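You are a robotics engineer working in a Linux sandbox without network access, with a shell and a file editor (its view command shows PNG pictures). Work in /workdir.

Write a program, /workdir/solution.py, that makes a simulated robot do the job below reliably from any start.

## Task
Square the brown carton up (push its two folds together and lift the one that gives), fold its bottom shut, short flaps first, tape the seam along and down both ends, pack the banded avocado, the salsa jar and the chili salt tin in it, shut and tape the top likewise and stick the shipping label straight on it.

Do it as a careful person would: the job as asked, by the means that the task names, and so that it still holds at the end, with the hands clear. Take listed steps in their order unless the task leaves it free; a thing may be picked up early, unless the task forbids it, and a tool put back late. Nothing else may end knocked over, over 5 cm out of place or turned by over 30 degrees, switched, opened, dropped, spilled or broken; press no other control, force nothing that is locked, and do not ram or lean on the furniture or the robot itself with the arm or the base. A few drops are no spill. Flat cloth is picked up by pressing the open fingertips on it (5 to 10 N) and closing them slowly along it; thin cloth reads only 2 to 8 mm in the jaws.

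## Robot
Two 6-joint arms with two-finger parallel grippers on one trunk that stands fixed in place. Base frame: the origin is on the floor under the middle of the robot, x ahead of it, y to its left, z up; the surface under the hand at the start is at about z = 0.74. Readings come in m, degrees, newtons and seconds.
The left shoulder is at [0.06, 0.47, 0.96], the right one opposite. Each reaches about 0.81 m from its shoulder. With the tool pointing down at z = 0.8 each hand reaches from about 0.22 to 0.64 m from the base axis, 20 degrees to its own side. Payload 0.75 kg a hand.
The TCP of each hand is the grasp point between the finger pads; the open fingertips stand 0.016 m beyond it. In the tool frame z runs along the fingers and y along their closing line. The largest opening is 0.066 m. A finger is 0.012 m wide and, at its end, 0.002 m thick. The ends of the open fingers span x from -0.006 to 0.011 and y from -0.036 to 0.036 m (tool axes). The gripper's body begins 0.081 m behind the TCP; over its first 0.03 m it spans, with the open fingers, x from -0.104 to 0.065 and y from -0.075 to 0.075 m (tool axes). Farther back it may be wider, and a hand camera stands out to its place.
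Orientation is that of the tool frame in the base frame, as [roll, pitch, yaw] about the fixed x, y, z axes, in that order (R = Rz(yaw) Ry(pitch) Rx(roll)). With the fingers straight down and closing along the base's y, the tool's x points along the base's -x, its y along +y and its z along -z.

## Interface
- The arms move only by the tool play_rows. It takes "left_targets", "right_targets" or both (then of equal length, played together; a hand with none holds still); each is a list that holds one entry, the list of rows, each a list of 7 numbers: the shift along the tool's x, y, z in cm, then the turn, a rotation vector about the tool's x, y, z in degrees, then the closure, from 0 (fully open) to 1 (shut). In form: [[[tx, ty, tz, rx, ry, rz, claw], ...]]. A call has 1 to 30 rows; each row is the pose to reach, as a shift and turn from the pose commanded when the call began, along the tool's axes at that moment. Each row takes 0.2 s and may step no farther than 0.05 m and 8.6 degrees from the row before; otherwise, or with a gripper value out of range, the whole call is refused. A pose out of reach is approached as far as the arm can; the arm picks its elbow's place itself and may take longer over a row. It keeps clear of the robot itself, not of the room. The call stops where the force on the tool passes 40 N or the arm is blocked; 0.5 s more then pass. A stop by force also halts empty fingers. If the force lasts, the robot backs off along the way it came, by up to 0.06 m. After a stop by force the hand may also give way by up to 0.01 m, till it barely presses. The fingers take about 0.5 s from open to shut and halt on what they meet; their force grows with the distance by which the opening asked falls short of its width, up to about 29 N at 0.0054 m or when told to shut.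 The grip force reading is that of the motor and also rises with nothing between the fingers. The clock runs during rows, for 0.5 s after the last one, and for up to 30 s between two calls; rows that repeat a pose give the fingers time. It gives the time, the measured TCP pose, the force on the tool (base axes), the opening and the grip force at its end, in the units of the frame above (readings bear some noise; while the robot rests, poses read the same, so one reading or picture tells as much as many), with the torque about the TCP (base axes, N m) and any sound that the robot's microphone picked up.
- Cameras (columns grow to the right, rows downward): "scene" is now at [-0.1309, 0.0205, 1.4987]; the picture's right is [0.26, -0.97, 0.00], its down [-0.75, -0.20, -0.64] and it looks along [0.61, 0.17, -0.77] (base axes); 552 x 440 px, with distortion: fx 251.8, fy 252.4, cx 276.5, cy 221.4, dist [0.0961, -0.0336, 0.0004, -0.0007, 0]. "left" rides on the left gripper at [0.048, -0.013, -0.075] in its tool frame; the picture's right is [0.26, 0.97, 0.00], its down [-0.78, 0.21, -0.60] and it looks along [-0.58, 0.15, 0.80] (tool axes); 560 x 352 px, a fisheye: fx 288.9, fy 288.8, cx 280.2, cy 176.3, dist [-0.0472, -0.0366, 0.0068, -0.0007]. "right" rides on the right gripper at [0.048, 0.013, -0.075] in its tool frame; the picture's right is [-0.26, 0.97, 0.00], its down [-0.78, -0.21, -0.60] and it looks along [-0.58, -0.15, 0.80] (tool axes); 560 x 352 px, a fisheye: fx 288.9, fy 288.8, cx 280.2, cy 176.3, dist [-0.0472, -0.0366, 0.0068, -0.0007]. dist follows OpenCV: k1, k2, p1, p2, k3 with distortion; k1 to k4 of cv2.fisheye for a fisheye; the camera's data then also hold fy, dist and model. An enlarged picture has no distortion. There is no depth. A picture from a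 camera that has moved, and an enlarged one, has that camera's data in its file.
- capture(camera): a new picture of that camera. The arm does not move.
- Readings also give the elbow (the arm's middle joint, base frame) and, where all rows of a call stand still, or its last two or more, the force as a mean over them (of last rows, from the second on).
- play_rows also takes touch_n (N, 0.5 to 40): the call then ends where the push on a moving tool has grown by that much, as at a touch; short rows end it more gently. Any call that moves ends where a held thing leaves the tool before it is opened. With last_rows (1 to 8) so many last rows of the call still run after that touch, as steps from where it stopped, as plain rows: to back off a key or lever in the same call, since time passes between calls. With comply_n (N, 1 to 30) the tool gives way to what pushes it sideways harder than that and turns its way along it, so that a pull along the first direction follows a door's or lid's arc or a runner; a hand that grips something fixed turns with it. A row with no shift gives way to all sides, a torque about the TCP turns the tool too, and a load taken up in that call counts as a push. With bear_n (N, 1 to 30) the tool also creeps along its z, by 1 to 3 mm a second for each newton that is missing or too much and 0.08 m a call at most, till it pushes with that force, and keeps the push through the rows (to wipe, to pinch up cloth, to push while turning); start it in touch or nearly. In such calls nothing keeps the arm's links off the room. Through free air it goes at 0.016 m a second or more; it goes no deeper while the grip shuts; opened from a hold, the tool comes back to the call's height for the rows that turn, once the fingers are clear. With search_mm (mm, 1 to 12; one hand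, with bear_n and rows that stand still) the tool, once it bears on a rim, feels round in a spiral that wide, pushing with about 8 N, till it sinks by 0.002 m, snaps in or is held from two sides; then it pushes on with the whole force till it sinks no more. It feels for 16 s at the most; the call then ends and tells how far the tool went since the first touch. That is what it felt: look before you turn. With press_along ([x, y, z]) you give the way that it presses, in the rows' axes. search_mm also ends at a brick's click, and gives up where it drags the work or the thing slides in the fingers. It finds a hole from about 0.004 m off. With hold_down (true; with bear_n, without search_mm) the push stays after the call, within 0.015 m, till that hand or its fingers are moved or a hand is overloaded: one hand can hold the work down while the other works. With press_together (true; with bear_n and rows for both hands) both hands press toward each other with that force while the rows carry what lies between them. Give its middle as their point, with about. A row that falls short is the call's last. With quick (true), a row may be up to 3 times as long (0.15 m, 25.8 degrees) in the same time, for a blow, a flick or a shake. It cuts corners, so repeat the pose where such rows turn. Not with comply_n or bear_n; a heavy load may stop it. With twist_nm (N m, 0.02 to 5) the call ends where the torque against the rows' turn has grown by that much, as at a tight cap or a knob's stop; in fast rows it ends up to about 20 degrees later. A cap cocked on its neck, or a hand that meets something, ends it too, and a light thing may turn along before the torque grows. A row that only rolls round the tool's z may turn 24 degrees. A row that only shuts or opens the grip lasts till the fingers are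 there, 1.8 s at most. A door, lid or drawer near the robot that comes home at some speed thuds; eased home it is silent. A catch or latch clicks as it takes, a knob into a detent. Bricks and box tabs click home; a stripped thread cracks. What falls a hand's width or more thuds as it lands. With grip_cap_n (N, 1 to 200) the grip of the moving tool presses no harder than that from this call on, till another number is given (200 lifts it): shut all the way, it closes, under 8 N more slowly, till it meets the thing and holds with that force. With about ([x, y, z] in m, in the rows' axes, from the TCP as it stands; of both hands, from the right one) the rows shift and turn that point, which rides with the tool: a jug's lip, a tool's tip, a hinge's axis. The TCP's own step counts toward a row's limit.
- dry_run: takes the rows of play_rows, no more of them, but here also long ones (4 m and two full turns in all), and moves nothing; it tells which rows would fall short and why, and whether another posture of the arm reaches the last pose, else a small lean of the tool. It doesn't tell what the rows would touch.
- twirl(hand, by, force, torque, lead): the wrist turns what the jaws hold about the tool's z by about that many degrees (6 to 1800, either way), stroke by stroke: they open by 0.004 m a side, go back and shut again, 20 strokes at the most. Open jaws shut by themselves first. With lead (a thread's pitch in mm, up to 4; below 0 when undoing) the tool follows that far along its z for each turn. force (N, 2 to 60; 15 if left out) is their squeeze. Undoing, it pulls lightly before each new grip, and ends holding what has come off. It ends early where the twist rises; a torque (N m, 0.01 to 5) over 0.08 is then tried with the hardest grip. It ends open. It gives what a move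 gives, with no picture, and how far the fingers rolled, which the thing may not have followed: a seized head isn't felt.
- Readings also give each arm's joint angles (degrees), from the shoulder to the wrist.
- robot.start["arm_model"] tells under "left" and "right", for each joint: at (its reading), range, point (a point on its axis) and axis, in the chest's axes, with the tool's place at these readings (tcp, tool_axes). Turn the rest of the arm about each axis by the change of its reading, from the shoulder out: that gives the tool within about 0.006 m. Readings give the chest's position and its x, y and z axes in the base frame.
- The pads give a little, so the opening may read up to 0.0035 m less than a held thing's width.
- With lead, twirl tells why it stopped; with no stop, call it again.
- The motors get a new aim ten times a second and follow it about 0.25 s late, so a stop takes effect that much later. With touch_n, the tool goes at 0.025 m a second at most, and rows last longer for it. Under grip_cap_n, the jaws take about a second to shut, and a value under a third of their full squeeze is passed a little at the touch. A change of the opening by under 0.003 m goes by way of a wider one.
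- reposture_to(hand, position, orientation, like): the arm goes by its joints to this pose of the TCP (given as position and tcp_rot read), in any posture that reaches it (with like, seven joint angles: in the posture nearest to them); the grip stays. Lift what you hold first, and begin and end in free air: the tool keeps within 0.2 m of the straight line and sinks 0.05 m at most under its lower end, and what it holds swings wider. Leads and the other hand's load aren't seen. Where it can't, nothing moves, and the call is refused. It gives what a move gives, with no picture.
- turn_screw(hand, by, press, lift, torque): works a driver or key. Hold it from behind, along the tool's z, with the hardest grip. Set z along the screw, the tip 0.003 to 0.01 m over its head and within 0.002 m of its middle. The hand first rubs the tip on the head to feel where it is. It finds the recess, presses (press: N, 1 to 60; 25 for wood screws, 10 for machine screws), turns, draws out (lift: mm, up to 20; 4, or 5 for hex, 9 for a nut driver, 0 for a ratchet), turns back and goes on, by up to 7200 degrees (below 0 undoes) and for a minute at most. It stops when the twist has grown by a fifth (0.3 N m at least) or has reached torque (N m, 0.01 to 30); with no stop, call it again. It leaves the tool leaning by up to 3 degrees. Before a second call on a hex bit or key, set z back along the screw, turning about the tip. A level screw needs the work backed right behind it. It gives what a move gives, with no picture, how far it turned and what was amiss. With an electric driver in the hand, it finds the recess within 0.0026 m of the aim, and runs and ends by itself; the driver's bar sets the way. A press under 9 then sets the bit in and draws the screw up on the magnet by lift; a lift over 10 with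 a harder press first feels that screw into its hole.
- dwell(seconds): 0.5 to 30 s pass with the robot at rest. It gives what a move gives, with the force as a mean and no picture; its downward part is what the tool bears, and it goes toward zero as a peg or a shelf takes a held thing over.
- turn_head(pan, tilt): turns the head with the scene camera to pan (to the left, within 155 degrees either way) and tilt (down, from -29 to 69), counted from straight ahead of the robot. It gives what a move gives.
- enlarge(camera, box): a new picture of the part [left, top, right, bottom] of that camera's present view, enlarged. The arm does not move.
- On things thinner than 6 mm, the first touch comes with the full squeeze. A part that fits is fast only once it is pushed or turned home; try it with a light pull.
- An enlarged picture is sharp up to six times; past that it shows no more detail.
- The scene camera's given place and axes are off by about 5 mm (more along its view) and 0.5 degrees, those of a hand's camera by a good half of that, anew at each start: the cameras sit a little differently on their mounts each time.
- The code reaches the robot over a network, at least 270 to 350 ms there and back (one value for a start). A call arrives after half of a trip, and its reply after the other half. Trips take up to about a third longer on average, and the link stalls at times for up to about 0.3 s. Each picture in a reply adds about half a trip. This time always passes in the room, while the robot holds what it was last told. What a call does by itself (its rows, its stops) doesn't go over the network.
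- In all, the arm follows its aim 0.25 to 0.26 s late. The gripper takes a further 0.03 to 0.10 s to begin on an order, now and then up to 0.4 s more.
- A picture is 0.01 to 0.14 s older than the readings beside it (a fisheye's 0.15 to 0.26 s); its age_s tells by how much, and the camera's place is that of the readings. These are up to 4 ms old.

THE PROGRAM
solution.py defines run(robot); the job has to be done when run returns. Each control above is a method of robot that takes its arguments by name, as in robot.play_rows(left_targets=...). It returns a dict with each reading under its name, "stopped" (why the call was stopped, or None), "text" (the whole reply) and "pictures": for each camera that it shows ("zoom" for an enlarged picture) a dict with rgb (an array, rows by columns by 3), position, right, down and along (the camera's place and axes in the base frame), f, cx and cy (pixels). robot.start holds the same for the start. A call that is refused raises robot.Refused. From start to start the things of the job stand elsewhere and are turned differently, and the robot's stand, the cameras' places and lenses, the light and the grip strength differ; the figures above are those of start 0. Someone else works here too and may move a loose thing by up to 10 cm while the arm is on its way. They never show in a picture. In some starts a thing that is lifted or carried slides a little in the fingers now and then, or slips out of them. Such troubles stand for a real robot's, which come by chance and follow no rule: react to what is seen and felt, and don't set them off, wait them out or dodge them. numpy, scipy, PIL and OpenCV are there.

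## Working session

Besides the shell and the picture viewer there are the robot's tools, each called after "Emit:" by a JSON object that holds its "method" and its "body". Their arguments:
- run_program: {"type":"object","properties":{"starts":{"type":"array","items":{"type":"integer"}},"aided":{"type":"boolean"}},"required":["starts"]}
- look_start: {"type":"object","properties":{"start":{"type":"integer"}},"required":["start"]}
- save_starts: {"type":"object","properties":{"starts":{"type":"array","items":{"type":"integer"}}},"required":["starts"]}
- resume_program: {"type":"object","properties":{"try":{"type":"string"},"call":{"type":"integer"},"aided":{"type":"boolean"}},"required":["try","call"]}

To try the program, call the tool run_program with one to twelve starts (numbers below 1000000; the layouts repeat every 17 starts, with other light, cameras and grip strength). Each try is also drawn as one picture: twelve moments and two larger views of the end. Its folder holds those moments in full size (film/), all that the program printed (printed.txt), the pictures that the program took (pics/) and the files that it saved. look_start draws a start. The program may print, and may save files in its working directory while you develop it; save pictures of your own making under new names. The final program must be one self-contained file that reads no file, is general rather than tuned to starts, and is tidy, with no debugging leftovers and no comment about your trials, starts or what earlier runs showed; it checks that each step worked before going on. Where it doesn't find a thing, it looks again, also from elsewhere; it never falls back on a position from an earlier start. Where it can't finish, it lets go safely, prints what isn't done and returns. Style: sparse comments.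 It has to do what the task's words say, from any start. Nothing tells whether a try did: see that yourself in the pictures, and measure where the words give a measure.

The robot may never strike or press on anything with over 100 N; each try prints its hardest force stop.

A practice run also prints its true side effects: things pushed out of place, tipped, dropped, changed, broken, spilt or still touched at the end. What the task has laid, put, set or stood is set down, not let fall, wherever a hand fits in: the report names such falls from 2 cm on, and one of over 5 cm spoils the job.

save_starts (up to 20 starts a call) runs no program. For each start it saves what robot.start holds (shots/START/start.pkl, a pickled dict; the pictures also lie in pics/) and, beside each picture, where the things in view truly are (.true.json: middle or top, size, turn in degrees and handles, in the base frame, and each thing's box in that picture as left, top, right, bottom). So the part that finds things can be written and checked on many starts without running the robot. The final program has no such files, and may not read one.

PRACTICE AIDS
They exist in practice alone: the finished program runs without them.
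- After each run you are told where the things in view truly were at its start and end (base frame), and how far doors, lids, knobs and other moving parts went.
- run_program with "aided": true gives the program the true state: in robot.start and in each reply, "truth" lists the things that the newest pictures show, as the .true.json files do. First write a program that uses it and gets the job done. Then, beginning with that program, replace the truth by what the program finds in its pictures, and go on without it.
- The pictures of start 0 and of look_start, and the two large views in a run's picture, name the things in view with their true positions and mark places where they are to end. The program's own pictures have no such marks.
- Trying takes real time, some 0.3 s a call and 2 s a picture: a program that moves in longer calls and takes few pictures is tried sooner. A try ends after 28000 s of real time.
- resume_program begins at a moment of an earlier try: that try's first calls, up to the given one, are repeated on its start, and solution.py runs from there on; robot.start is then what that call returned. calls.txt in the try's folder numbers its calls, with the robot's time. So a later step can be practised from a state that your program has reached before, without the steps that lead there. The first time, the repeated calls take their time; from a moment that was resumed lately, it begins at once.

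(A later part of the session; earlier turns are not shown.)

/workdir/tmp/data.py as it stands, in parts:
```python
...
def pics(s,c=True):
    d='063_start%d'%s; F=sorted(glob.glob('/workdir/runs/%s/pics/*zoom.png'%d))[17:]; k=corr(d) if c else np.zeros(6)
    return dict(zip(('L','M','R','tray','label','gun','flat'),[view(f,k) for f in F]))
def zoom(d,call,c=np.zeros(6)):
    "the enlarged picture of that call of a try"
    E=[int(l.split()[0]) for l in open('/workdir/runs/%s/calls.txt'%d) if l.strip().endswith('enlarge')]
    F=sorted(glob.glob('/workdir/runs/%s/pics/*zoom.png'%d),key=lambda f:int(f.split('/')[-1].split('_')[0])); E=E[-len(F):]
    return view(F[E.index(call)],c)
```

View /workdir/tmp/m.png

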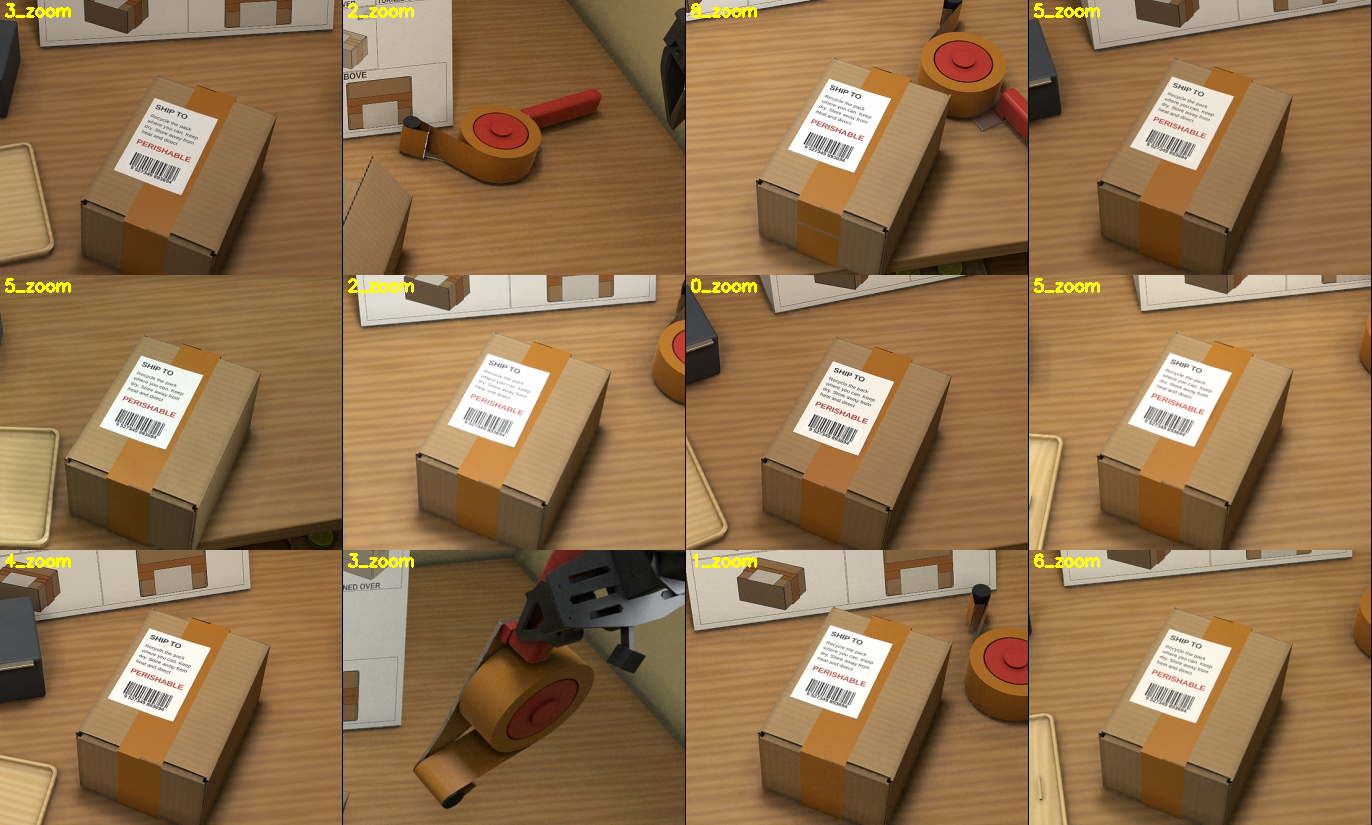

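```bash
cd /workdir; cat > tmp/tail.py <<'E'
import sys,glob,os,subprocess
d,a,b=sys.argv[1],int(sys.argv[2]),int(sys.argv[3]); cols=sys.argv[4] if len(sys.argv)>4 else '6'; k=sys.argv[5] if len(sys.argv)>5 else '0.42'
F=sorted(glob.glob('/workdir/runs/%s/pics/*zoom.png'%d),key=lambda f:int(os.path.basename(f).split('_')[0]))
E=[l.split() for l in open('/workdir/runs/%s/calls.txt'%d) if l.strip().endswith('enlarge')][-len(F):]
import cv2,numpy as np
S=[(int(e[0]),f) for e,f in zip(E,F) if a<=int(e[0])<=b]; k=float(k); c=int(cols); ims=[]
for n,f in S:
    im=cv2.imread(f); s=k*min(552/im.shape[1],443/im.shape[0]); im=cv2.resize(im,None,fx=s,fy=s,interpolation=cv2.INTER_AREA)
    o=np.zeros((int(443*k)+1,int(552*k)+1,3),np.uint8); o[:im.shape[0],:im.shape[1]]=im; cv2.putText(o,str(n),(4,16),0,.55,(0,255,255),2); ims.append(o)
while len(ims)%c: ims.append(ims[0]*0)
cv2.imwrite('/workdir/tmp/m.png',np.vstack([np.hstack(ims[i:i+c]) for i in range(0,len(ims),c)])); print(len(S))
E
python3 tmp/tail.py 086_start112 370 540; cp tmp/m.png tmp/m1.png; python3 tmp/tail.py 086_start104 470 570; cp tmp/m.png tmp/m2.png; sed -n 515,566p runs/086_start104/calls.txt | tr '\n' ';'
```

```text
17
19
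515 1231.6 s play_rows;516 1233.2 s reposture_to;517 1237.1 s play_rows;518 1238.2 s play_rows;519 1238.5 s enlarge;520 1240.5 s enlarge;521 1241.3 s enlarge;522 1249.2 s play_rows;523 1250.3 s play_rows;524 1251.7 s play_rows;525 1252.1 s enlarge;526 1252.9 s enlarge;527 1255.8 s play_rows;528 1257.7 s play_rows;529 1260.7 s play_rows;530 1261.9 s play_rows;531 1264.8 s play_rows;532 1266.8 s play_rows;533 1268.3 s play_rows;534 1269.6 s play_rows;535 1276.5 s play_rows;536 1277.6 s play_rows;537 1277.9 s enlarge;538 1280.0 s enlarge;539 1280.8 s enlarge;540 1288.8 s play_rows;541 1290.1 s play_rows;542 1291.6 s play_rows;543 1292.0 s enlarge;544 1292.9 s enlarge;545 1295.7 s play_rows;546 1297.6 s play_rows;547 1300.3 s play_rows;548 1301.6 s play_rows;549 1304.5 s play_rows;550 1306.0 s play_rows;551 1313.0 s play_rows;552 1314.3 s play_rows;553 1315.6 s play_rows;554 1316.0 s enlarge;555 1323.6 s play_rows;556 1325.3 s play_rows;557 1326.8 s play_rows;558 1333.4 s play_rows;559 1335.5 s play_rows;560 1335.9 s enlarge;561 1337.9 s enlarge;562 1338.8 s enlarge;563 1339.6 s enlarge;564 1340.3 s enlarge;565 1345.9 s play_rows;566 1347.6 s play_rows;
```

View /workdir/tmp/m1.png

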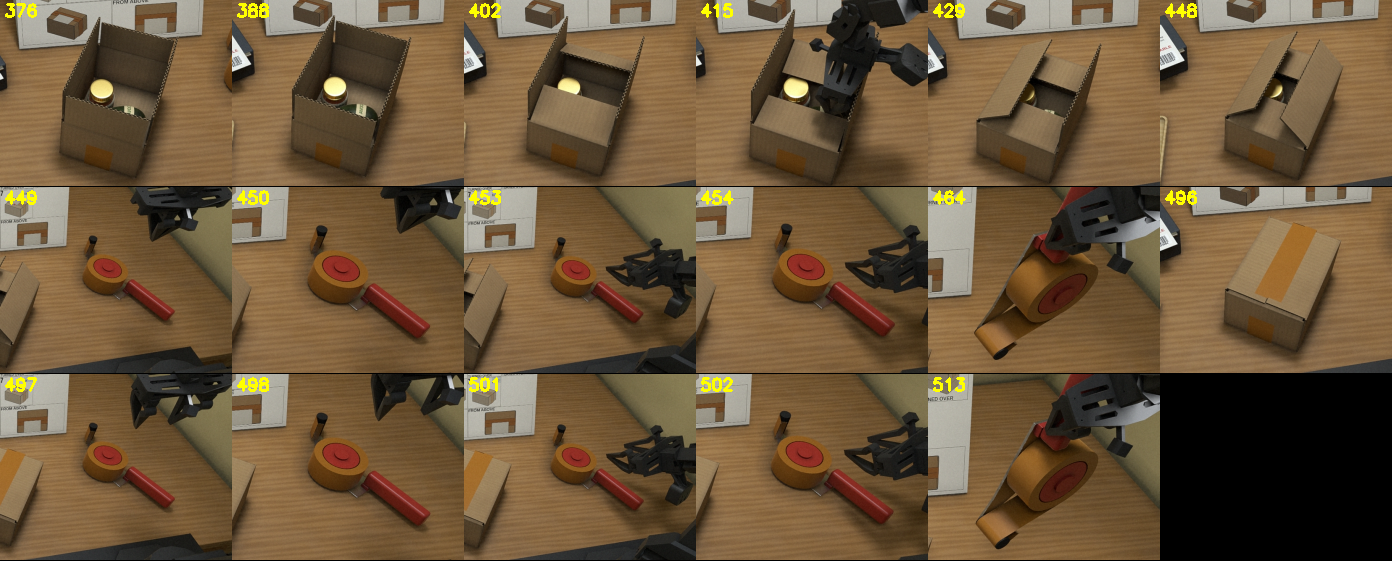

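View /workdir/tmp/m2.png

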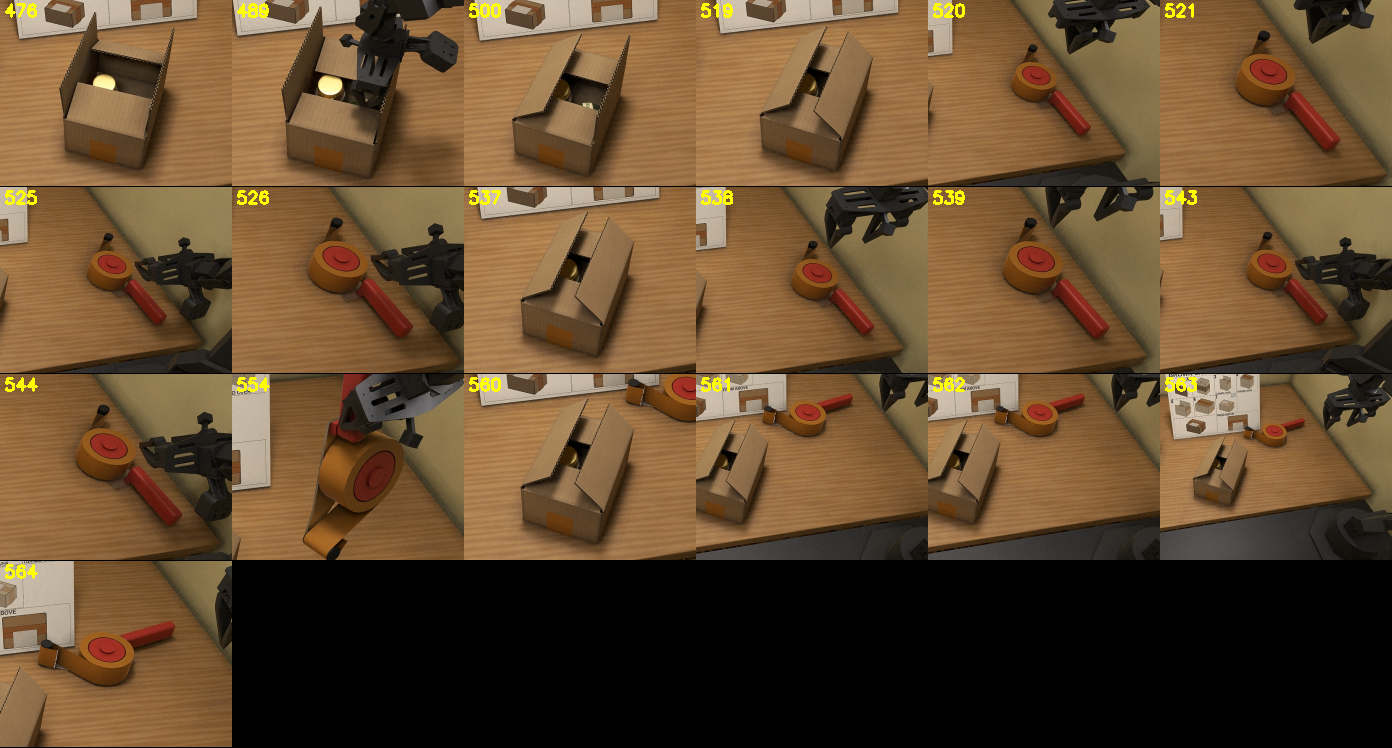

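```bash
cd /workdir; python3 tmp/tail.py 086_start105 60 831 12 0.21; cp tmp/m.png tmp/m1.png; python3 tmp/tail.py 086_start107 60 722 12 0.21; cp tmp/m.png tmp/m2.png
```

```text
101
86
```

View /workdir/tmp/m1.png

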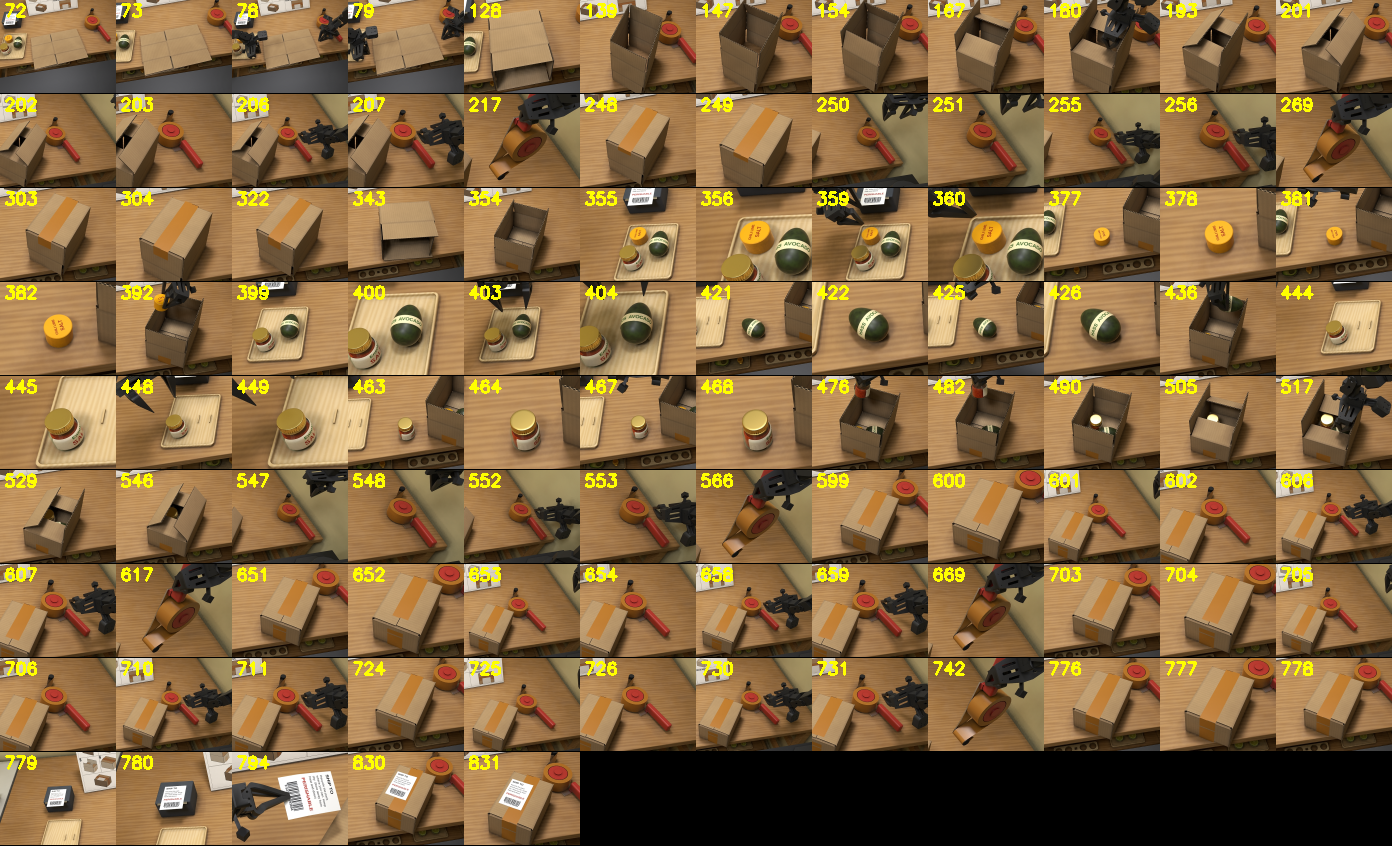

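View /workdir/tmp/m2.png

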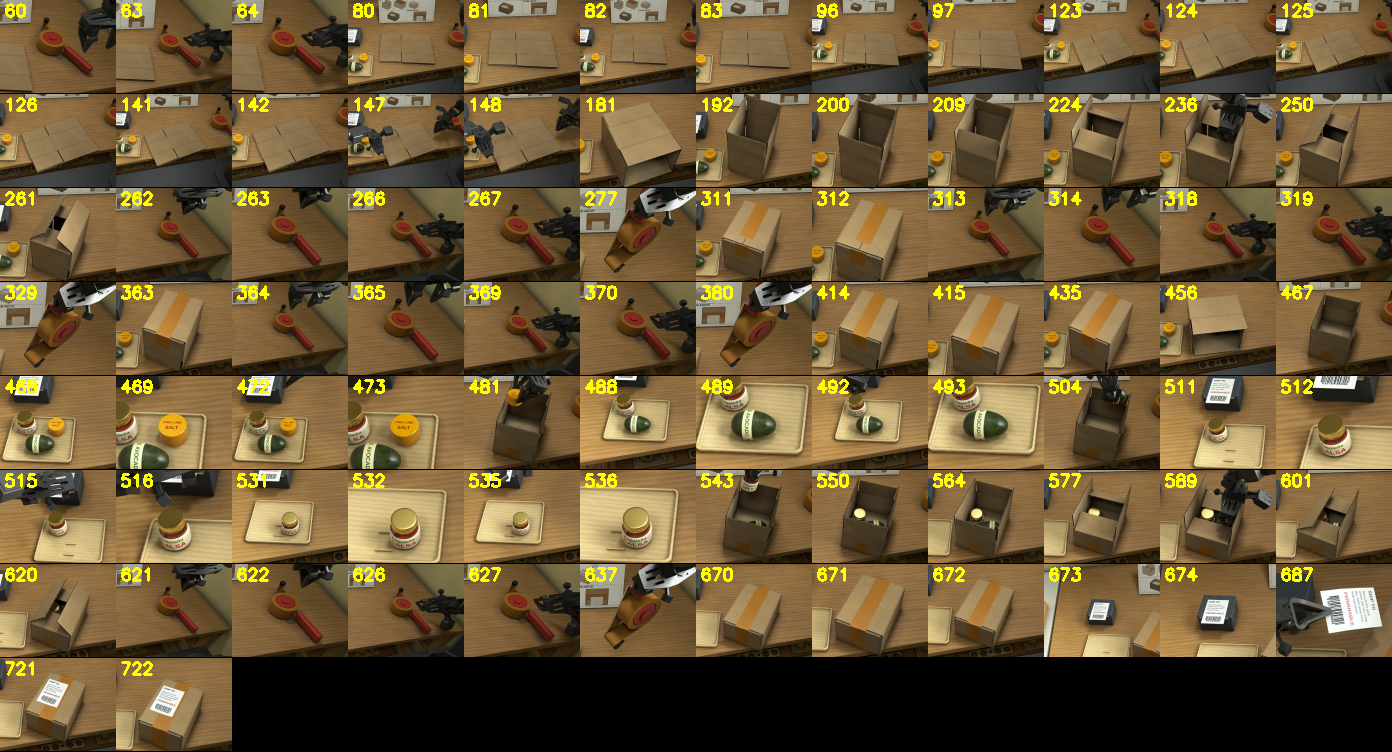

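```bash
cd /workdir; cat > tmp/pick.py <<'E'
import sys,glob,os,cv2,numpy as np
c=int(sys.argv[1]); k=float(sys.argv[2]); ims=[]
for a in sys.argv[3:]:
    d,ns=a.split(':'); d=d if '_' in d else '086_start'+d
    F=sorted(glob.glob('/workdir/runs/%s/pics/*zoom.png'%d),key=lambda f:int(os.path.basename(f).split('_')[0]))
    E=[int(l.split()[0]) for l in open('/workdir/runs/%s/calls.txt'%d) if l.strip().endswith('enlarge')][-len(F):]
    for n in ns.split(','):
        im=cv2.imread(F[E.index(int(n))]); s=k*min(552/im.shape[1],443/im.shape[0]); im=cv2.resize(im,None,fx=s,fy=s,interpolation=cv2.INTER_AREA); im=(255*(im/255)**.75).astype(np.uint8)
        o=np.zeros((int(443*k)+1,int(552*k)+1,3),np.uint8); o[:im.shape[0],:im.shape[1]]=im; cv2.putText(o,d[-3:]+':'+n,(4,16),0,.55,(0,255,255),2); ims.append(o)
while len(ims)%c: ims.append(ims[0]*0)
cv2.imwrite('/workdir/tmp/m.png',np.vstack([np.hstack(ims[i:i+c]) for i in range(0,len(ims),c)]))
E
python3 tmp/pick.py 4 0.62 105:249,304,600,652,704,777 107:312,363,415 112:496,464 104:554; cat tmp/tz2.py | head -30; grep -A22 "^  gunfit" runs/084_start101/log.txt | head -50 | cut -c1-190
```

```text
import re,sys,glob
for d in sorted(sum([glob.glob('runs/%s_start*'%r) for r in sys.argv[1:]],[])):
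    cur=[];snd='';step=''
    for l in open(d+'/log.txt',errors='ignore'):
        if 'gunfit' in l: cur=[];snd=''; gf=re.search(r'gunfit \S+ b\d+ (\S+) goal \S+ est \((.*?)\) true \((.*?)\)',l)
        m=re.search(r'^   t goal.*est \((.*?)\) true \((.*?)\) dR \((.*?)\) grip \((.*?)\) F \((.*?)\)',l)
        if 'heard' in l: snd+=''.join(w[0] for w in re.findall('rip|snap',l))
        if m:
            e,t,r,g,F=[[int(x) for x in s.split(',')] for s in m.groups()]; cur.append((e,t,snd,r,g,F)); snd=''
        if 'run_tape' in l and len(cur)==9:
            print(d[5:8],d[14:],'dz%3d'%(int(gf.group(3).split(',')[2])-int(gf.group(2).split(',')[2])),*['s%d e(%4d,%3d) t(%4d,%3d,%3d) r%2d g(%d,%d) Fz%2d %-4s'%(k,cur[k][0][0],cur[k][0][2],*cur[k][1],cur[k][3][2],*cur[k][4][:2],cur[k][5][2],cur[k][2]) for k in (3,4,5)],l.split()[1][0],end=' ')
        if 'run_tape' in l and 'False' in l: print()
        if 'tape_shows' in l: print(l.split()[1][0])
  gunfit 0.73 b53 (-53,-17,-8) goal (400,-345,893) est (399,-343,895) true (399,-346,891) dR (2,-0,0) grip (-56,-20,-8) F (-0,1,1) g21.8 C(351,-219,861) y-31 t90 fb=52 kb=51 lb=88 ft=2 w=89
  sight_gun True
  hold_flaps_shut l(335,-131,920)e(-6,-4,1)F(1,-4,22) r(417,-375,1071)e(-2,1,-2)F(-1,0,-0) C(352,-217,861) y-31 t90 lb=90 fb=90 w=89 kb=90 ft=2
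   t goal (141,0,-50) est (140,0,-48) true (142,-9,-53) dR (-5,-1,0) grip (-57,-18,-11) F (-17,-2,-8) g21.8 C(352,-217,861) y-31 t90 lb=90 fb=90 w=89 kb=90 ft=2
   #215 heard: rip
   t goal (116,0,-36) est (92,6,-36) true (112,3,-50) dR (-2,-0,7) grip (-57,-17,-10) F (23,2,-1) g23.5 C(352,-217,861) y-31 t90 lb=90 fb=90 w=89 kb=90 ft=2
   #216 heard: rip, rip
   t goal (86,0,26) est (86,-0,22) true (91,-2,15) dR (-0,-0,1) grip (-58,-19,-9) F (20,4,2) g21.8 C(352,-217,861) y-31 t90 lb=90 fb=90 w=89 kb=90 ft=2
   #217 heard: rip, rip, rip
   t goal (-10,-0,12) est (-10,-2,13) true (-16,-9,10) dR (-2,-1,-2) grip (-58,-18,-9) F (8,4,10) g21.8 C(352,-217,861) y-31 t90 lb=90 fb=90 w=89 kb=90 kt=2
   #219 heard: rip, rip
   t goal (-74,-0,14) est (-75,-4,5) true (-60,-8,10) dR (1,-1,5) grip (-55,-14,-8) F (0,-7,-1) g22.7 C(353,-216,861) y-31 t90 w=89 kb=90 lb=90 fb=90 kt=2
   #222 heard: rip
   t goal (-122,0,-7) est (-122,-1,-12) true (-121,-6,-15) dR (-1,-1,-0) grip (-55,-14,-8) F (-0,0,-1) g21.8 C(351,-219,861) y-31 t90 kb=90 w=89 lb=90 fb=90 ft=3
   #223 heard: snap, rip
   t goal (-116,-0,-58) est (-108,-4,-61) true (-120,-9,-82) dR (-1,-1,-7) grip (-56,-15,-8) F (-6,4,-0) g23.1 C(351,-219,861) y-31 t90 kb=90 w=89 lb=90 fb=90 ft=3
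   t goal (-116,-0,-62) est (-111,3,-57) true (-131,-4,-72) dR (1,-2,-7) grip (-57,-16,-8) F (-8,15,-0) g23.3 C(351,-219,861) y-31 t90 kb=90 w=89 lb=90 fb=90 ft=3
   #225 heard: snap
   t goal (-151,-0,40) est (-151,-1,35) true (-172,-6,25) dR (1,-2,-7) grip (-57,-17,-7) F (-0,3,-9) g23.3 C(351,-219,861) y-31 t90 kb=90 w=89 lb=90 fb=90 ft=3
  run_tape True
  release r(406,-617,760)e(4,-2,4)F(-2,1,-2) C(353,-216,861) y-31 t90
  carton (393,-153,912) y-30.0 s-2.2 (86,55,86,32) 0.45 err(3,2) y+1.0 |  fb=90 rb=90 w=89 lb=90 kb=90
  carton (395,-153,912) y-30.1 s-1.8 (90,90,90,90) 0.57 err(4,1) y+0.9 |  fb=90 rb=90 w=89 lb=90 kb=90
--
  gunfit 0.72 b53 (-51,-17,-7) goal (402,-342,896) est (400,-342,896) true (401,-344,892) dR (2,-0,-0) grip (-55,-20,-8) F (0,1,1) g21.8 C(353,-216,861) y-31 t90 fb=90 rb=90 w=89 kb=90 lb=90
  sight_gun True
  hold_flaps_shut l(339,-123,920)e(-4,0,1)F(-2,0,24) r(419,-372,1070)e(-2,1,-2)F(-1,0,-3) C(350,-222,861) y-31 t90 lb=90 w=89 kb=90 fb=90 rb=90 kt=-3
   t goal (140,0,-50) est (141,-1,-48) true (142,-10,-53) dR (-5,-1,0) grip (-56,-18,-11) F (-17,-2,-10) g21.8 C(350,-222,861) y-31 t90 lb=90 w=89 kb=90 fb=90 rb=90 kt=-3
   #265 heard: rip
   t goal (116,0,-36) est (94,6,-37) true (114,3,-51) dR (-0,-0,7) grip (-56,-17,-9) F (14,-1,-4) g23.5 C(350,-222,861) y-31 t90 lb=90 w=89 kb=90 fb=90 rb=90 kt=-3
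   #266 heard: rip
   t goal (85,-0,26) est (86,-0,23) true (88,-1,16) dR (1,0,1) grip (-57,-19,-10) F (19,4,2) g21.8 C(350,-222,861) y-31 t90 lb=90 w=89 kb=90 fb=90 rb=90 kt=-3
   #267 heard: rip, rip, rip, rip
   t goal (-10,0,12) est (-10,-2,14) true (-16,-9,10) dR (-2,-1,-2) grip (-56,-17,-9) F (9,5,10) g21.8 C(350,-222,861) y-31 t90 lb=90 w=89 kb=90 fb=90 rb=90 kt=-3
   #269 heard: rip, rip, rip
   t goal (-74,0,15) est (-73,-4,7) true (-59,-8,10) dR (1,-1,5) grip (-54,-14,-8) F (0,-8,-1) g22.7 C(352,-218,861) y-31 t90 w=89 kb=90 lb=90 fb=90 rb=90
   #272 heard: rip
   t goal (-122,0,-7) est (-121,-1,-13) true (-121,-7,-17) dR (-1,-1,-1) grip (-53,-15,-8) F (-0,0,-1) g21.8 C(351,-221,861) y-31 t90 kb=90 w=89 rb=90 lb=90 fb=90 kt=-2
   #273 heard: rip
   t goal (-116,-0,-58) est (-107,-2,-61) true (-118,-7,-83) dR (-1,-1,-6) grip (-55,-16,-9) F (-6,4,-1) g23.1 C(351,-221,861) y-31 t90 kb=90 w=89 rb=90 lb=90 fb=90 kt=-2
   t goal (-116,-0,-62) est (-111,2,-58) true (-129,-8,-73) dR (0,-3,-7) grip (-56,-16,-8) F (-8,13,-0) g23.1 C(351,-221,861) y-31 t90 kb=90 w=89 rb=90 lb=90 fb=90 kt=-2
   #275 heard: snap
   t goal (-150,-0,40) est (-152,0,36) true (-171,-6,25) dR (1,-2,-6) grip (-56,-17,-7) F (0,2,-9) g23.3 C(351,-221,861) y-31 t90 kb=90 w=89 rb=90 lb=90 fb=90 kt=-2
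  run_tape True
  release r(410,-617,761)e(5,-2,5)F(0,0,-3) C(353,-217,861) y-31 t90 w=89
  carton (397,-155,912) y-30.2 s-2.4 (90,90,90,90) 0.54 err(5,1) y+0.8 |  fb=90 rb=90 w=89 lb=90 kb=90
  carton (397,-155,912) y-30.2 s-2.4 (90,90,90,90) 0.54 err(5,1) y+0.8 |  fb=90 rb=90 w=89 lb=90 kb=90
--
  gunfit 0.87 b52 (-55,-17,-9) goal (371,-369,891) est (371,-370,892) true (371,-371,889) dR (2,-0,-1) grip (-57,-20,-10) F (8,1,0) g21.8 C(421,-120,792) y-36 t90 kt=49 w=89 ft=45 lt=87 kb=9
  sight_gun True
```

View /workdir/tmp/m.png

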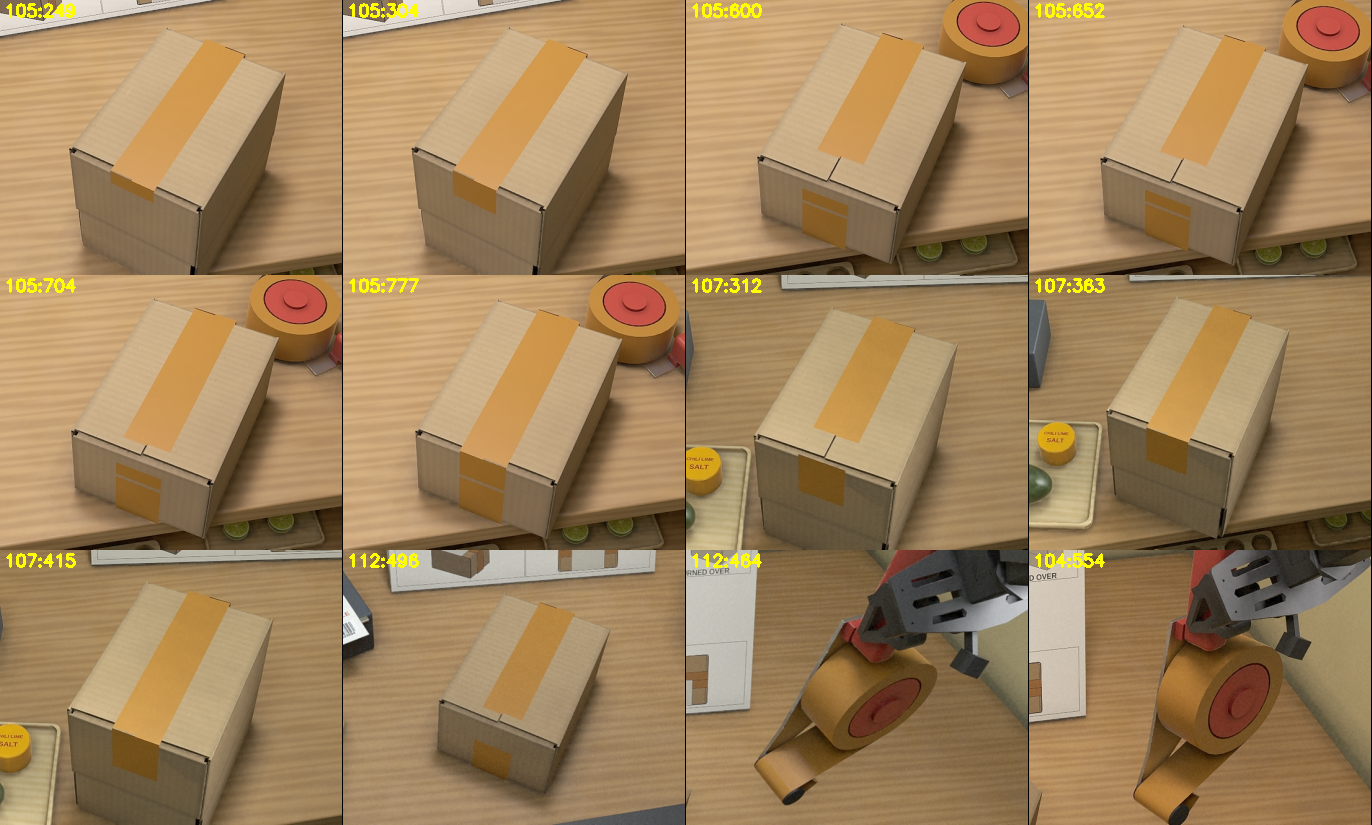

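```bash
cd /workdir; python3 tmp/tz2.py 083 084 | cut -c1-200
```

```text
083 76 dz  0 s3 e( -11, 11) t( -13, -5, 10) r-1 g(-56,-18) Fz 8 rrrr s4 e( -73,  4) t( -58, -2, 10) r 4 g(-55,-18) Fz-3 rr   s5 e(-122,-12) t(-121, -2,-12) r 0 g(-55,-18) Fz-2 r    T T
083 76 dz  0 s3 e( -13, 10) t( -17,  0, 10) r-1 g(-54,-18) Fz 6 rrr  s4 e( -76,  4) t( -62, -5, 10) r 4 g(-53,-17) Fz-1 rr   s5 e(-123, -9) t(-123,  3,-11) r 0 g(-53,-17) Fz-1 rr   T T
083 78 dz  0 s3 e( -13, 11) t( -16, -6, 10) r-1 g(-53,-16) Fz 8 rrr  s4 e( -73,  5) t( -68, -4,  9) r 2 g(-51,-17) Fz-2 rrr  s5 e(-123,-12) t(-125, -1, -9) r 0 g(-49,-18) Fz 0 rr   T T
083 79 dz -1 s3 e( -11, 13) t(  -9, -1, 10) r 1 g(-49,-18) Fz 8 rrr  s4 e( -73,  6) t( -61,  1, 10) r 2 g(-49,-21) Fz-1 rr   s5 e(-123,-13) t(-117,  2, -8) r 1 g(-49,-21) Fz 0 rr   T T
083 79 dz -1 s3 e( -12, 12) t( -12,  1, 10) r 0 g(-52,-16) Fz 5 rrr  s4 e( -74,  5) t( -64,  2,  9) r 2 g(-52,-21) Fz-1 rr   s5 e(-124,-10) t(-119,  6, -4) r 1 g(-51,-21) Fz-2 rr   T T
083 81 dz  2 s3 e( -12, 10) t(  -8, -5, 10) r 1 g(-52,-19) Fz 7 rrr  s4 e( -72,  5) t( -62, -5, 10) r 2 g(-54,-22) Fz-1 rrr  s5 e(-123,-13) t(-119, -3, -9) r 0 g(-54,-20) Fz-1 rr   T T
083 81 dz  4 s3 e( -12,  9) t(  -9, -1, 10) r 0 g(-53,-18) Fz 3 rrr  s4 e( -71,  6) t( -66, -4,  9) r 1 g(-54,-21) Fz 0 rrr  s5 e(-122,-11) t(-119, -1, -8) r 0 g(-55,-20) Fz-2 rr   T T
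083 82 dz  1 s3 e( -12,  9) t( -18,  1,  9) r-1 g(-55,-14) Fz 6 rrr  s4 e( -68, 11) t( -72, -6, 10) r 0 g(-54,-13) Fz 2 rrr  s5 e(-122,-11) t(-126, -6,-16) r 0 g(-53,-13) Fz-1 r    T T
083 82 dz  1 s3 e( -12, 10) t( -18,  0, 10) r-1 g(-54,-15) Fz 6 rrrr s4 e( -68, 11) t( -68, -3,  9) r 1 g(-54,-13) Fz 2 rrr  s5 e(-124,-12) t(-129, -2,-18) r-1 g(-52,-13) Fz 0 rr   T T
083 84 dz -3 s3 e( -11, 12) t( -14, -3, 10) r-1 g(-56,-18) Fz 9 rrr  s4 e( -72,  6) t( -62, -7,  9) r 4 g(-55,-15) Fz 1 rrr  s5 e(-121,-12) t(-123, -4,-15) r 0 g(-54,-15) Fz-1 rr   T T
083 84 dz -2 s3 e( -11, 12) t( -17, -6, 10) r-2 g(-58,-18) Fz 7 rrrr s4 e( -72,  7) t( -62,-11,  9) r 3 g(-57,-14) Fz 0 rr   s5 e(-123,-10) t(-124, -7,-14) r 0 g(-55,-15) Fz-2 rr   T T
083 85 dz -5 s3 e(  -9, 15) t( -19, -1, 10) r-3 g(-57,-18) Fz12 rrrr s4 e( -75,  5) t( -57, -2, 10) r 6 g(-54,-13) Fz-2 rr   s5 e(-122,-10) t(-121,  2,-13) r 0 g(-52,-14) Fz-1 r    T T
083 85 dz -6 s3 e( -11, 15) t( -19, -1, 10) r-2 g(-60,-17) Fz 9 rrr  s4 e( -73,  5) t( -56, -6, 10) r 6 g(-56,-13) Fz-1 rr   s5 e(-123,-11) t(-123, -3,-15) r 0 g(-55,-13) Fz-1 r    T F
083 85 dz -6 s3 e( -10, 17) t( -29,  0,  9) r-6 g(-60,-18) Fz10 rrrr s4 e( -70,  8) t( -51, -8, 10) r 6 g(-55,-14) Fz 0 rr   s5 e(-125,-12) t(-120, -3,-16) r 1 g(-54,-13) Fz-2 rr   T F
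083 85 dz -6 s3 e( -11, 15) t( -20,  1, 10) r-3 g(-56,-18) Fz 8 rrrr s4 e( -73,  6) t( -55, -6, 10) r 6 g(-53,-13) Fz-1 r    s5 e(-123,-10) t(-122,  1,-13) r 0 g(-51,-14) Fz-1 r    T T
083 86 dz -1 s3 e(  -9, 11) t( -14,-12, 10) r-1 g(-58,-15) Fz 9 rrrr s4 e( -71,  7) t( -65,-13,  9) r 3 g(-56,-12) Fz-2 rr   s5 e(-122,-11) t(-124,-12,-14) r 0 g(-56,-13) Fz-1 rr   T T
083 86 dz  0 s3 e( -11, 11) t( -17,-11, 10) r-1 g(-58,-16) Fz 6 rrr  s4 e( -71,  7) t( -63,-14,  9) r 4 g(-57,-12) Fz 0 rr   s5 e(-122,-10) t(-123,-14,-12) r 1 g(-57,-13) Fz-2 rr   T T
083 87 dz -4 s3 e( -11, 15) t( -12, -3, 10) r-1 g(-55,-21) Fz 8 rrrr s4 e( -76,  8) t( -59, -6, 10) r 4 g(-56,-18) Fz-2 rr   s5 e(-123, -8) t(-117, -2, -9) r 1 g(-55,-17) Fz-1 r    T T
083 88 dz -1 s3 e( -11, 10) t( -19, -7, 10) r-2 g(-60,-16) Fz 7 rrr  s4 e( -72,  6) t( -61,-13, 10) r 5 g(-59,-11) Fz-2 rrr  s5 e(-123,-11) t(-126,-10,-22) r-2 g(-61,-12) Fz 0 rr   T T
083 88 dz  1 s3 e( -12,  9) t( -15, -6, 10) r-1 g(-60,-17) Fz 5 rrrr s4 e( -72,  6) t( -62,-16,  9) r 4 g(-62,-12) Fz 0 rrr  s5 e(-124,-11) t(-129,-12,-21) r-1 g(-62,-12) Fz-2      F 
083 88 dz  1 s3 e( -12,  9) t( -17, -8,  9) r-1 g(-60,-16) Fz 7 rrrr s4 e( -72,  6) t( -61,-16, 10) r 5 g(-61,-11) Fz 0 rr   s5 e(-123,-11) t(-127,-14,-20) r-1 g(-61,-13) Fz-1 r    T T
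083 89 dz  0 s3 e(  -9, 12) t(  -4,  4, 10) r 0 g(-57,-22) Fz10 rrrr s4 e( -75,  1) t( -53, -1, 10) r 4 g(-59,-25) Fz-4 rr   s5 e(-122,-12) t(-112,  1, -6) r 1 g(-61,-24) Fz 0 r    T T
083 89 dz -1 s3 e(  -9, 13) t(  -5, -6, 10) r 0 g(-52,-22) Fz 7 rrr  s4 e( -75,  2) t( -51, -3, 10) r 5 g(-54,-25) Fz-2 rr   s5 e(-122,-10) t(-112,  0, -4) r 1 g(-54,-23) Fz-2      T T
083 90 dz -1 s3 e( -11, 12) t( -14,  0, 10) r-1 g(-55,-18) Fz 8 rrrr s4 e( -76,  5) t( -63, -2, 10) r 4 g(-54,-18) Fz-2 rr   s5 e(-122,-11) t(-121,  1,-10) r 0 g(-53,-19) Fz 0 r    T T
083 90 dz -1 s3 e( -11, 13) t( -14, -4, 10) r-1 g(-56,-18) Fz 7 rrr  s4 e( -74,  5) t( -63, -5,  9) r 3 g(-55,-18) Fz 0 rr   s5 e(-123,-11) t(-120, -2, -8) r 1 g(-54,-18) Fz-2 r    T T
084 100 dz  1 s3 e( -12, 10) t( -18,  0, 10) r-2 g(-53,-19) Fz 7 rrr  s4 e( -72,  6) t( -62, -5, 10) r 3 g(-54,-18) Fz-2 rrr  s5 e(-122,-11) t(-122, -2,-15) r-1 g(-54,-17) Fz-2 rr   T T
084 100 dz -1 s3 e( -11, 11) t( -18,  1, 10) r-2 g(-54,-18) Fz 6 rrrr s4 e( -72,  6) t( -60, -7,  9) r 3 g(-53,-17) Fz 0 rr   s5 e(-123,-11) t(-122, -1,-15) r-1 g(-53,-18) Fz-1 rr   T T
084 101 dz -4 s3 e( -10, 13) t( -16, -9, 10) r-2 g(-58,-18) Fz10 rrr  s4 e( -75,  5) t( -60, -8, 10) r 5 g(-55,-14) Fz-1 rr   s5 e(-122,-12) t(-121, -6,-15) r 0 g(-55,-14) Fz-1 r    T F
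084 101 dz -4 s3 e( -10, 14) t( -16, -9, 10) r-2 g(-56,-17) Fz10 rrrr s4 e( -73,  7) t( -59, -8, 10) r 5 g(-54,-14) Fz-1 rrr  s5 e(-121,-13) t(-121, -7,-17) r-1 g(-53,-15) Fz-1 r    T T
084 101 dz -3 s3 e( -11, 12) t( -19, -9, 10) r-2 g(-58,-18) Fz 7 rrr  s4 e( -73,  5) t( -59,-11, 10) r 5 g(-56,-14) Fz-2 rrr  s5 e(-122,-11) t(-124, -9,-17) r-1 g(-56,-15) Fz-2 r    T T
084 102 dz -3 s3 e( -10, 14) t( -17, -3, 10) r-1 g(-56,-15) Fz10 rrr  s4 e( -74,  7) t( -64, -5, 10) r 4 g(-53,-13) Fz-2 rr   s5 e(-121,-12) t(-124, -5,-14) r 0 g(-51,-14) Fz 0 rr   T T
084 102 dz -3 s3 e( -11, 14) t( -16,  1, 10) r-1 g(-56,-15) Fz 7 rrr  s4 e( -74,  7) t( -63, -5, 10) r 4 g(-54,-13) Fz 0 rr   s5 e(-123,-10) t(-124,  1,-12) r 0 g(-51,-14) Fz 0 r    T T
084 91 dz  0 s3 e( -11,  9) t( -14, -6, 10) r-1 g(-56,-18) Fz 7 rrr  s4 e( -74,  5) t( -69, -9,  9) r 2 g(-56,-17) Fz-2 rrr  s5 e(-123,-13) t(-123, -6,-12) r 0 g(-56,-17) Fz-1 r    T T
084 91 dz  2 s3 e( -11,  9) t( -15, -4,  9) r-1 g(-55,-17) Fz 5 rrr  s4 e( -73,  7) t( -68, -9, 10) r 2 g(-54,-16) Fz 1 rrr  s5 e(-123,-11) t(-125, -7,-12) r-1 g(-54,-18) Fz-1 r    T T
084 92 dz  0 s3 e( -12, 10) t( -14,  0, 10) r-1 g(-55,-18) Fz 8 rrr  s4 e( -74,  6) t( -63, -8, 10) r 3 g(-55,-17) Fz-2 rr   s5 e(-122,-11) t(-121, -6,-11) r 0 g(-56,-18) Fz 0 rr   T T
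084 93 dz  0 s3 e( -11, 11) t( -17, -7, 11) r-2 g(-52,-17) Fz 7 rrr  s4 e( -74,  5) t( -65, -4,  9) r 3 g(-52,-16) Fz-2 rrr  s5 e(-121,-12) t(-123,  0,-15) r-1 g(-51,-17) Fz 0 rr   T T
084 93 dz  0 s3 e( -10, 10) t( -14, -7,  9) r-1 g(-55,-17) Fz 7 rrr  s4 e( -73,  5) t( -65, -6,  9) r 3 g(-53,-16) Fz 1 rr   s5 e(-124,-10) t(-125,  1,-11) r 0 g(-53,-17) Fz 0 rr   T T
084 94 dz  4 s3 e( -13,  7) t( -14, -8, 10) r 0 g(-51,-17) Fz 6 rrr  s4 e( -72,  5) t( -69, -7, 11) r 1 g(-50,-20) Fz-2 rrr  s5 e(-122,-11) t(-123, -5, -7) r 0 g(-51,-22) Fz 0 r    T T
084 94 dz  2 s3 e( -13,  8) t( -14, -4, 10) r 0 g(-53,-17) Fz 4 rrrr s4 e( -71,  5) t( -69, -4, 10) r 1 g(-52,-20) Fz-2 rrr  s5 e(-122,-13) t(-123, -1, -8) r 0 g(-52,-22) Fz-1 r    T T
084 95 dz -2 s3 e( -10, 12) t( -12, -1, 10) r-1 g(-54,-18) Fz 9 rrr  s4 e( -73,  5) t( -62, -2,  9) r 3 g(-53,-19) Fz-2 rr   s5 e(-123,-12) t(-120, -1, -8) r 1 g(-52,-19) Fz 0 r    T T
084 95 dz -3 s3 e(  -9, 14) t( -14, -6, 11) r-2 g(-57,-18) Fz 9 rrr  s4 e( -75,  6) t( -60, -9, 10) r 4 g(-56,-19) Fz-2 rr   s5 e(-121,-11) t(-116,  1, -8) r 1 g(-56,-19) Fz-1 rr   T T
084 96 dz -4 s3 e( -10, 17) t(  -8,  1, 10) r 0 g(-56,-20) Fz 8 rrr  s4 e( -76, 12) t( -64,  3, 10) r 2 g(-56,-18) Fz-4 rr   s5 e(-123, -8) t(-117,  7,-10) r 0 g(-55,-17) Fz-1 rr   T T
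084 96 dz -4 s3 e( -10, 16) t( -10,  0, 10) r 0 g(-54,-19) Fz 8 rrrr s4 e( -72, 10) t( -59,  2, 10) r 3 g(-54,-19) Fz 1 rr   s5 e(-123,-11) t(-115,  5,-11) r 1 g(-54,-16) Fz-1 rr   T T
084 97 dz  1 s3 e( -10, 10) t( -15, -9,  9) r 0 g(-55,-13) Fz 7 rrr  s4 e( -74,  6) t( -64, -7, 10) r 5 g(-53,-12) Fz-2 rrr  s5 e(-121, -9) t(-124, -6,-14) r 0 g(-53,-13) Fz 0 rr   T T
084 98 dz  0 s3 e( -12, 12) t( -10,  3, 10) r-1 g(-56,-21) Fz 7 rrrr s4 e( -72,  8) t( -60, -2, 10) r 3 g(-58,-19) Fz-2 rr   s5 e(-122,-11) t(-118,  3,-12) r 0 g(-58,-18) Fz 0 rr   T T
084 98 dz -1 s3 e( -11, 12) t(  -9,  1, 10) r-1 g(-54,-21) Fz 6 rrr  s4 e( -69,  8) t( -58, -2, 10) r 2 g(-55,-19) Fz 1 rrr  s5 e(-123,-11) t(-118,  2,-13) r 0 g(-56,-16) Fz-1 rr   T T
084 99 dz  3 s3 e( -11,  9) t( -15, -1, 10) r 0 g(-53,-13) Fz 4 rrr  s4 e( -74,  9) t( -79, -6, 10) r 0 g(-51,-14) Fz-3 rrr  s5 e(-121, -6) t(-127, -5, -8) r-1 g(-50,-17) Fz 0 r    T T
```

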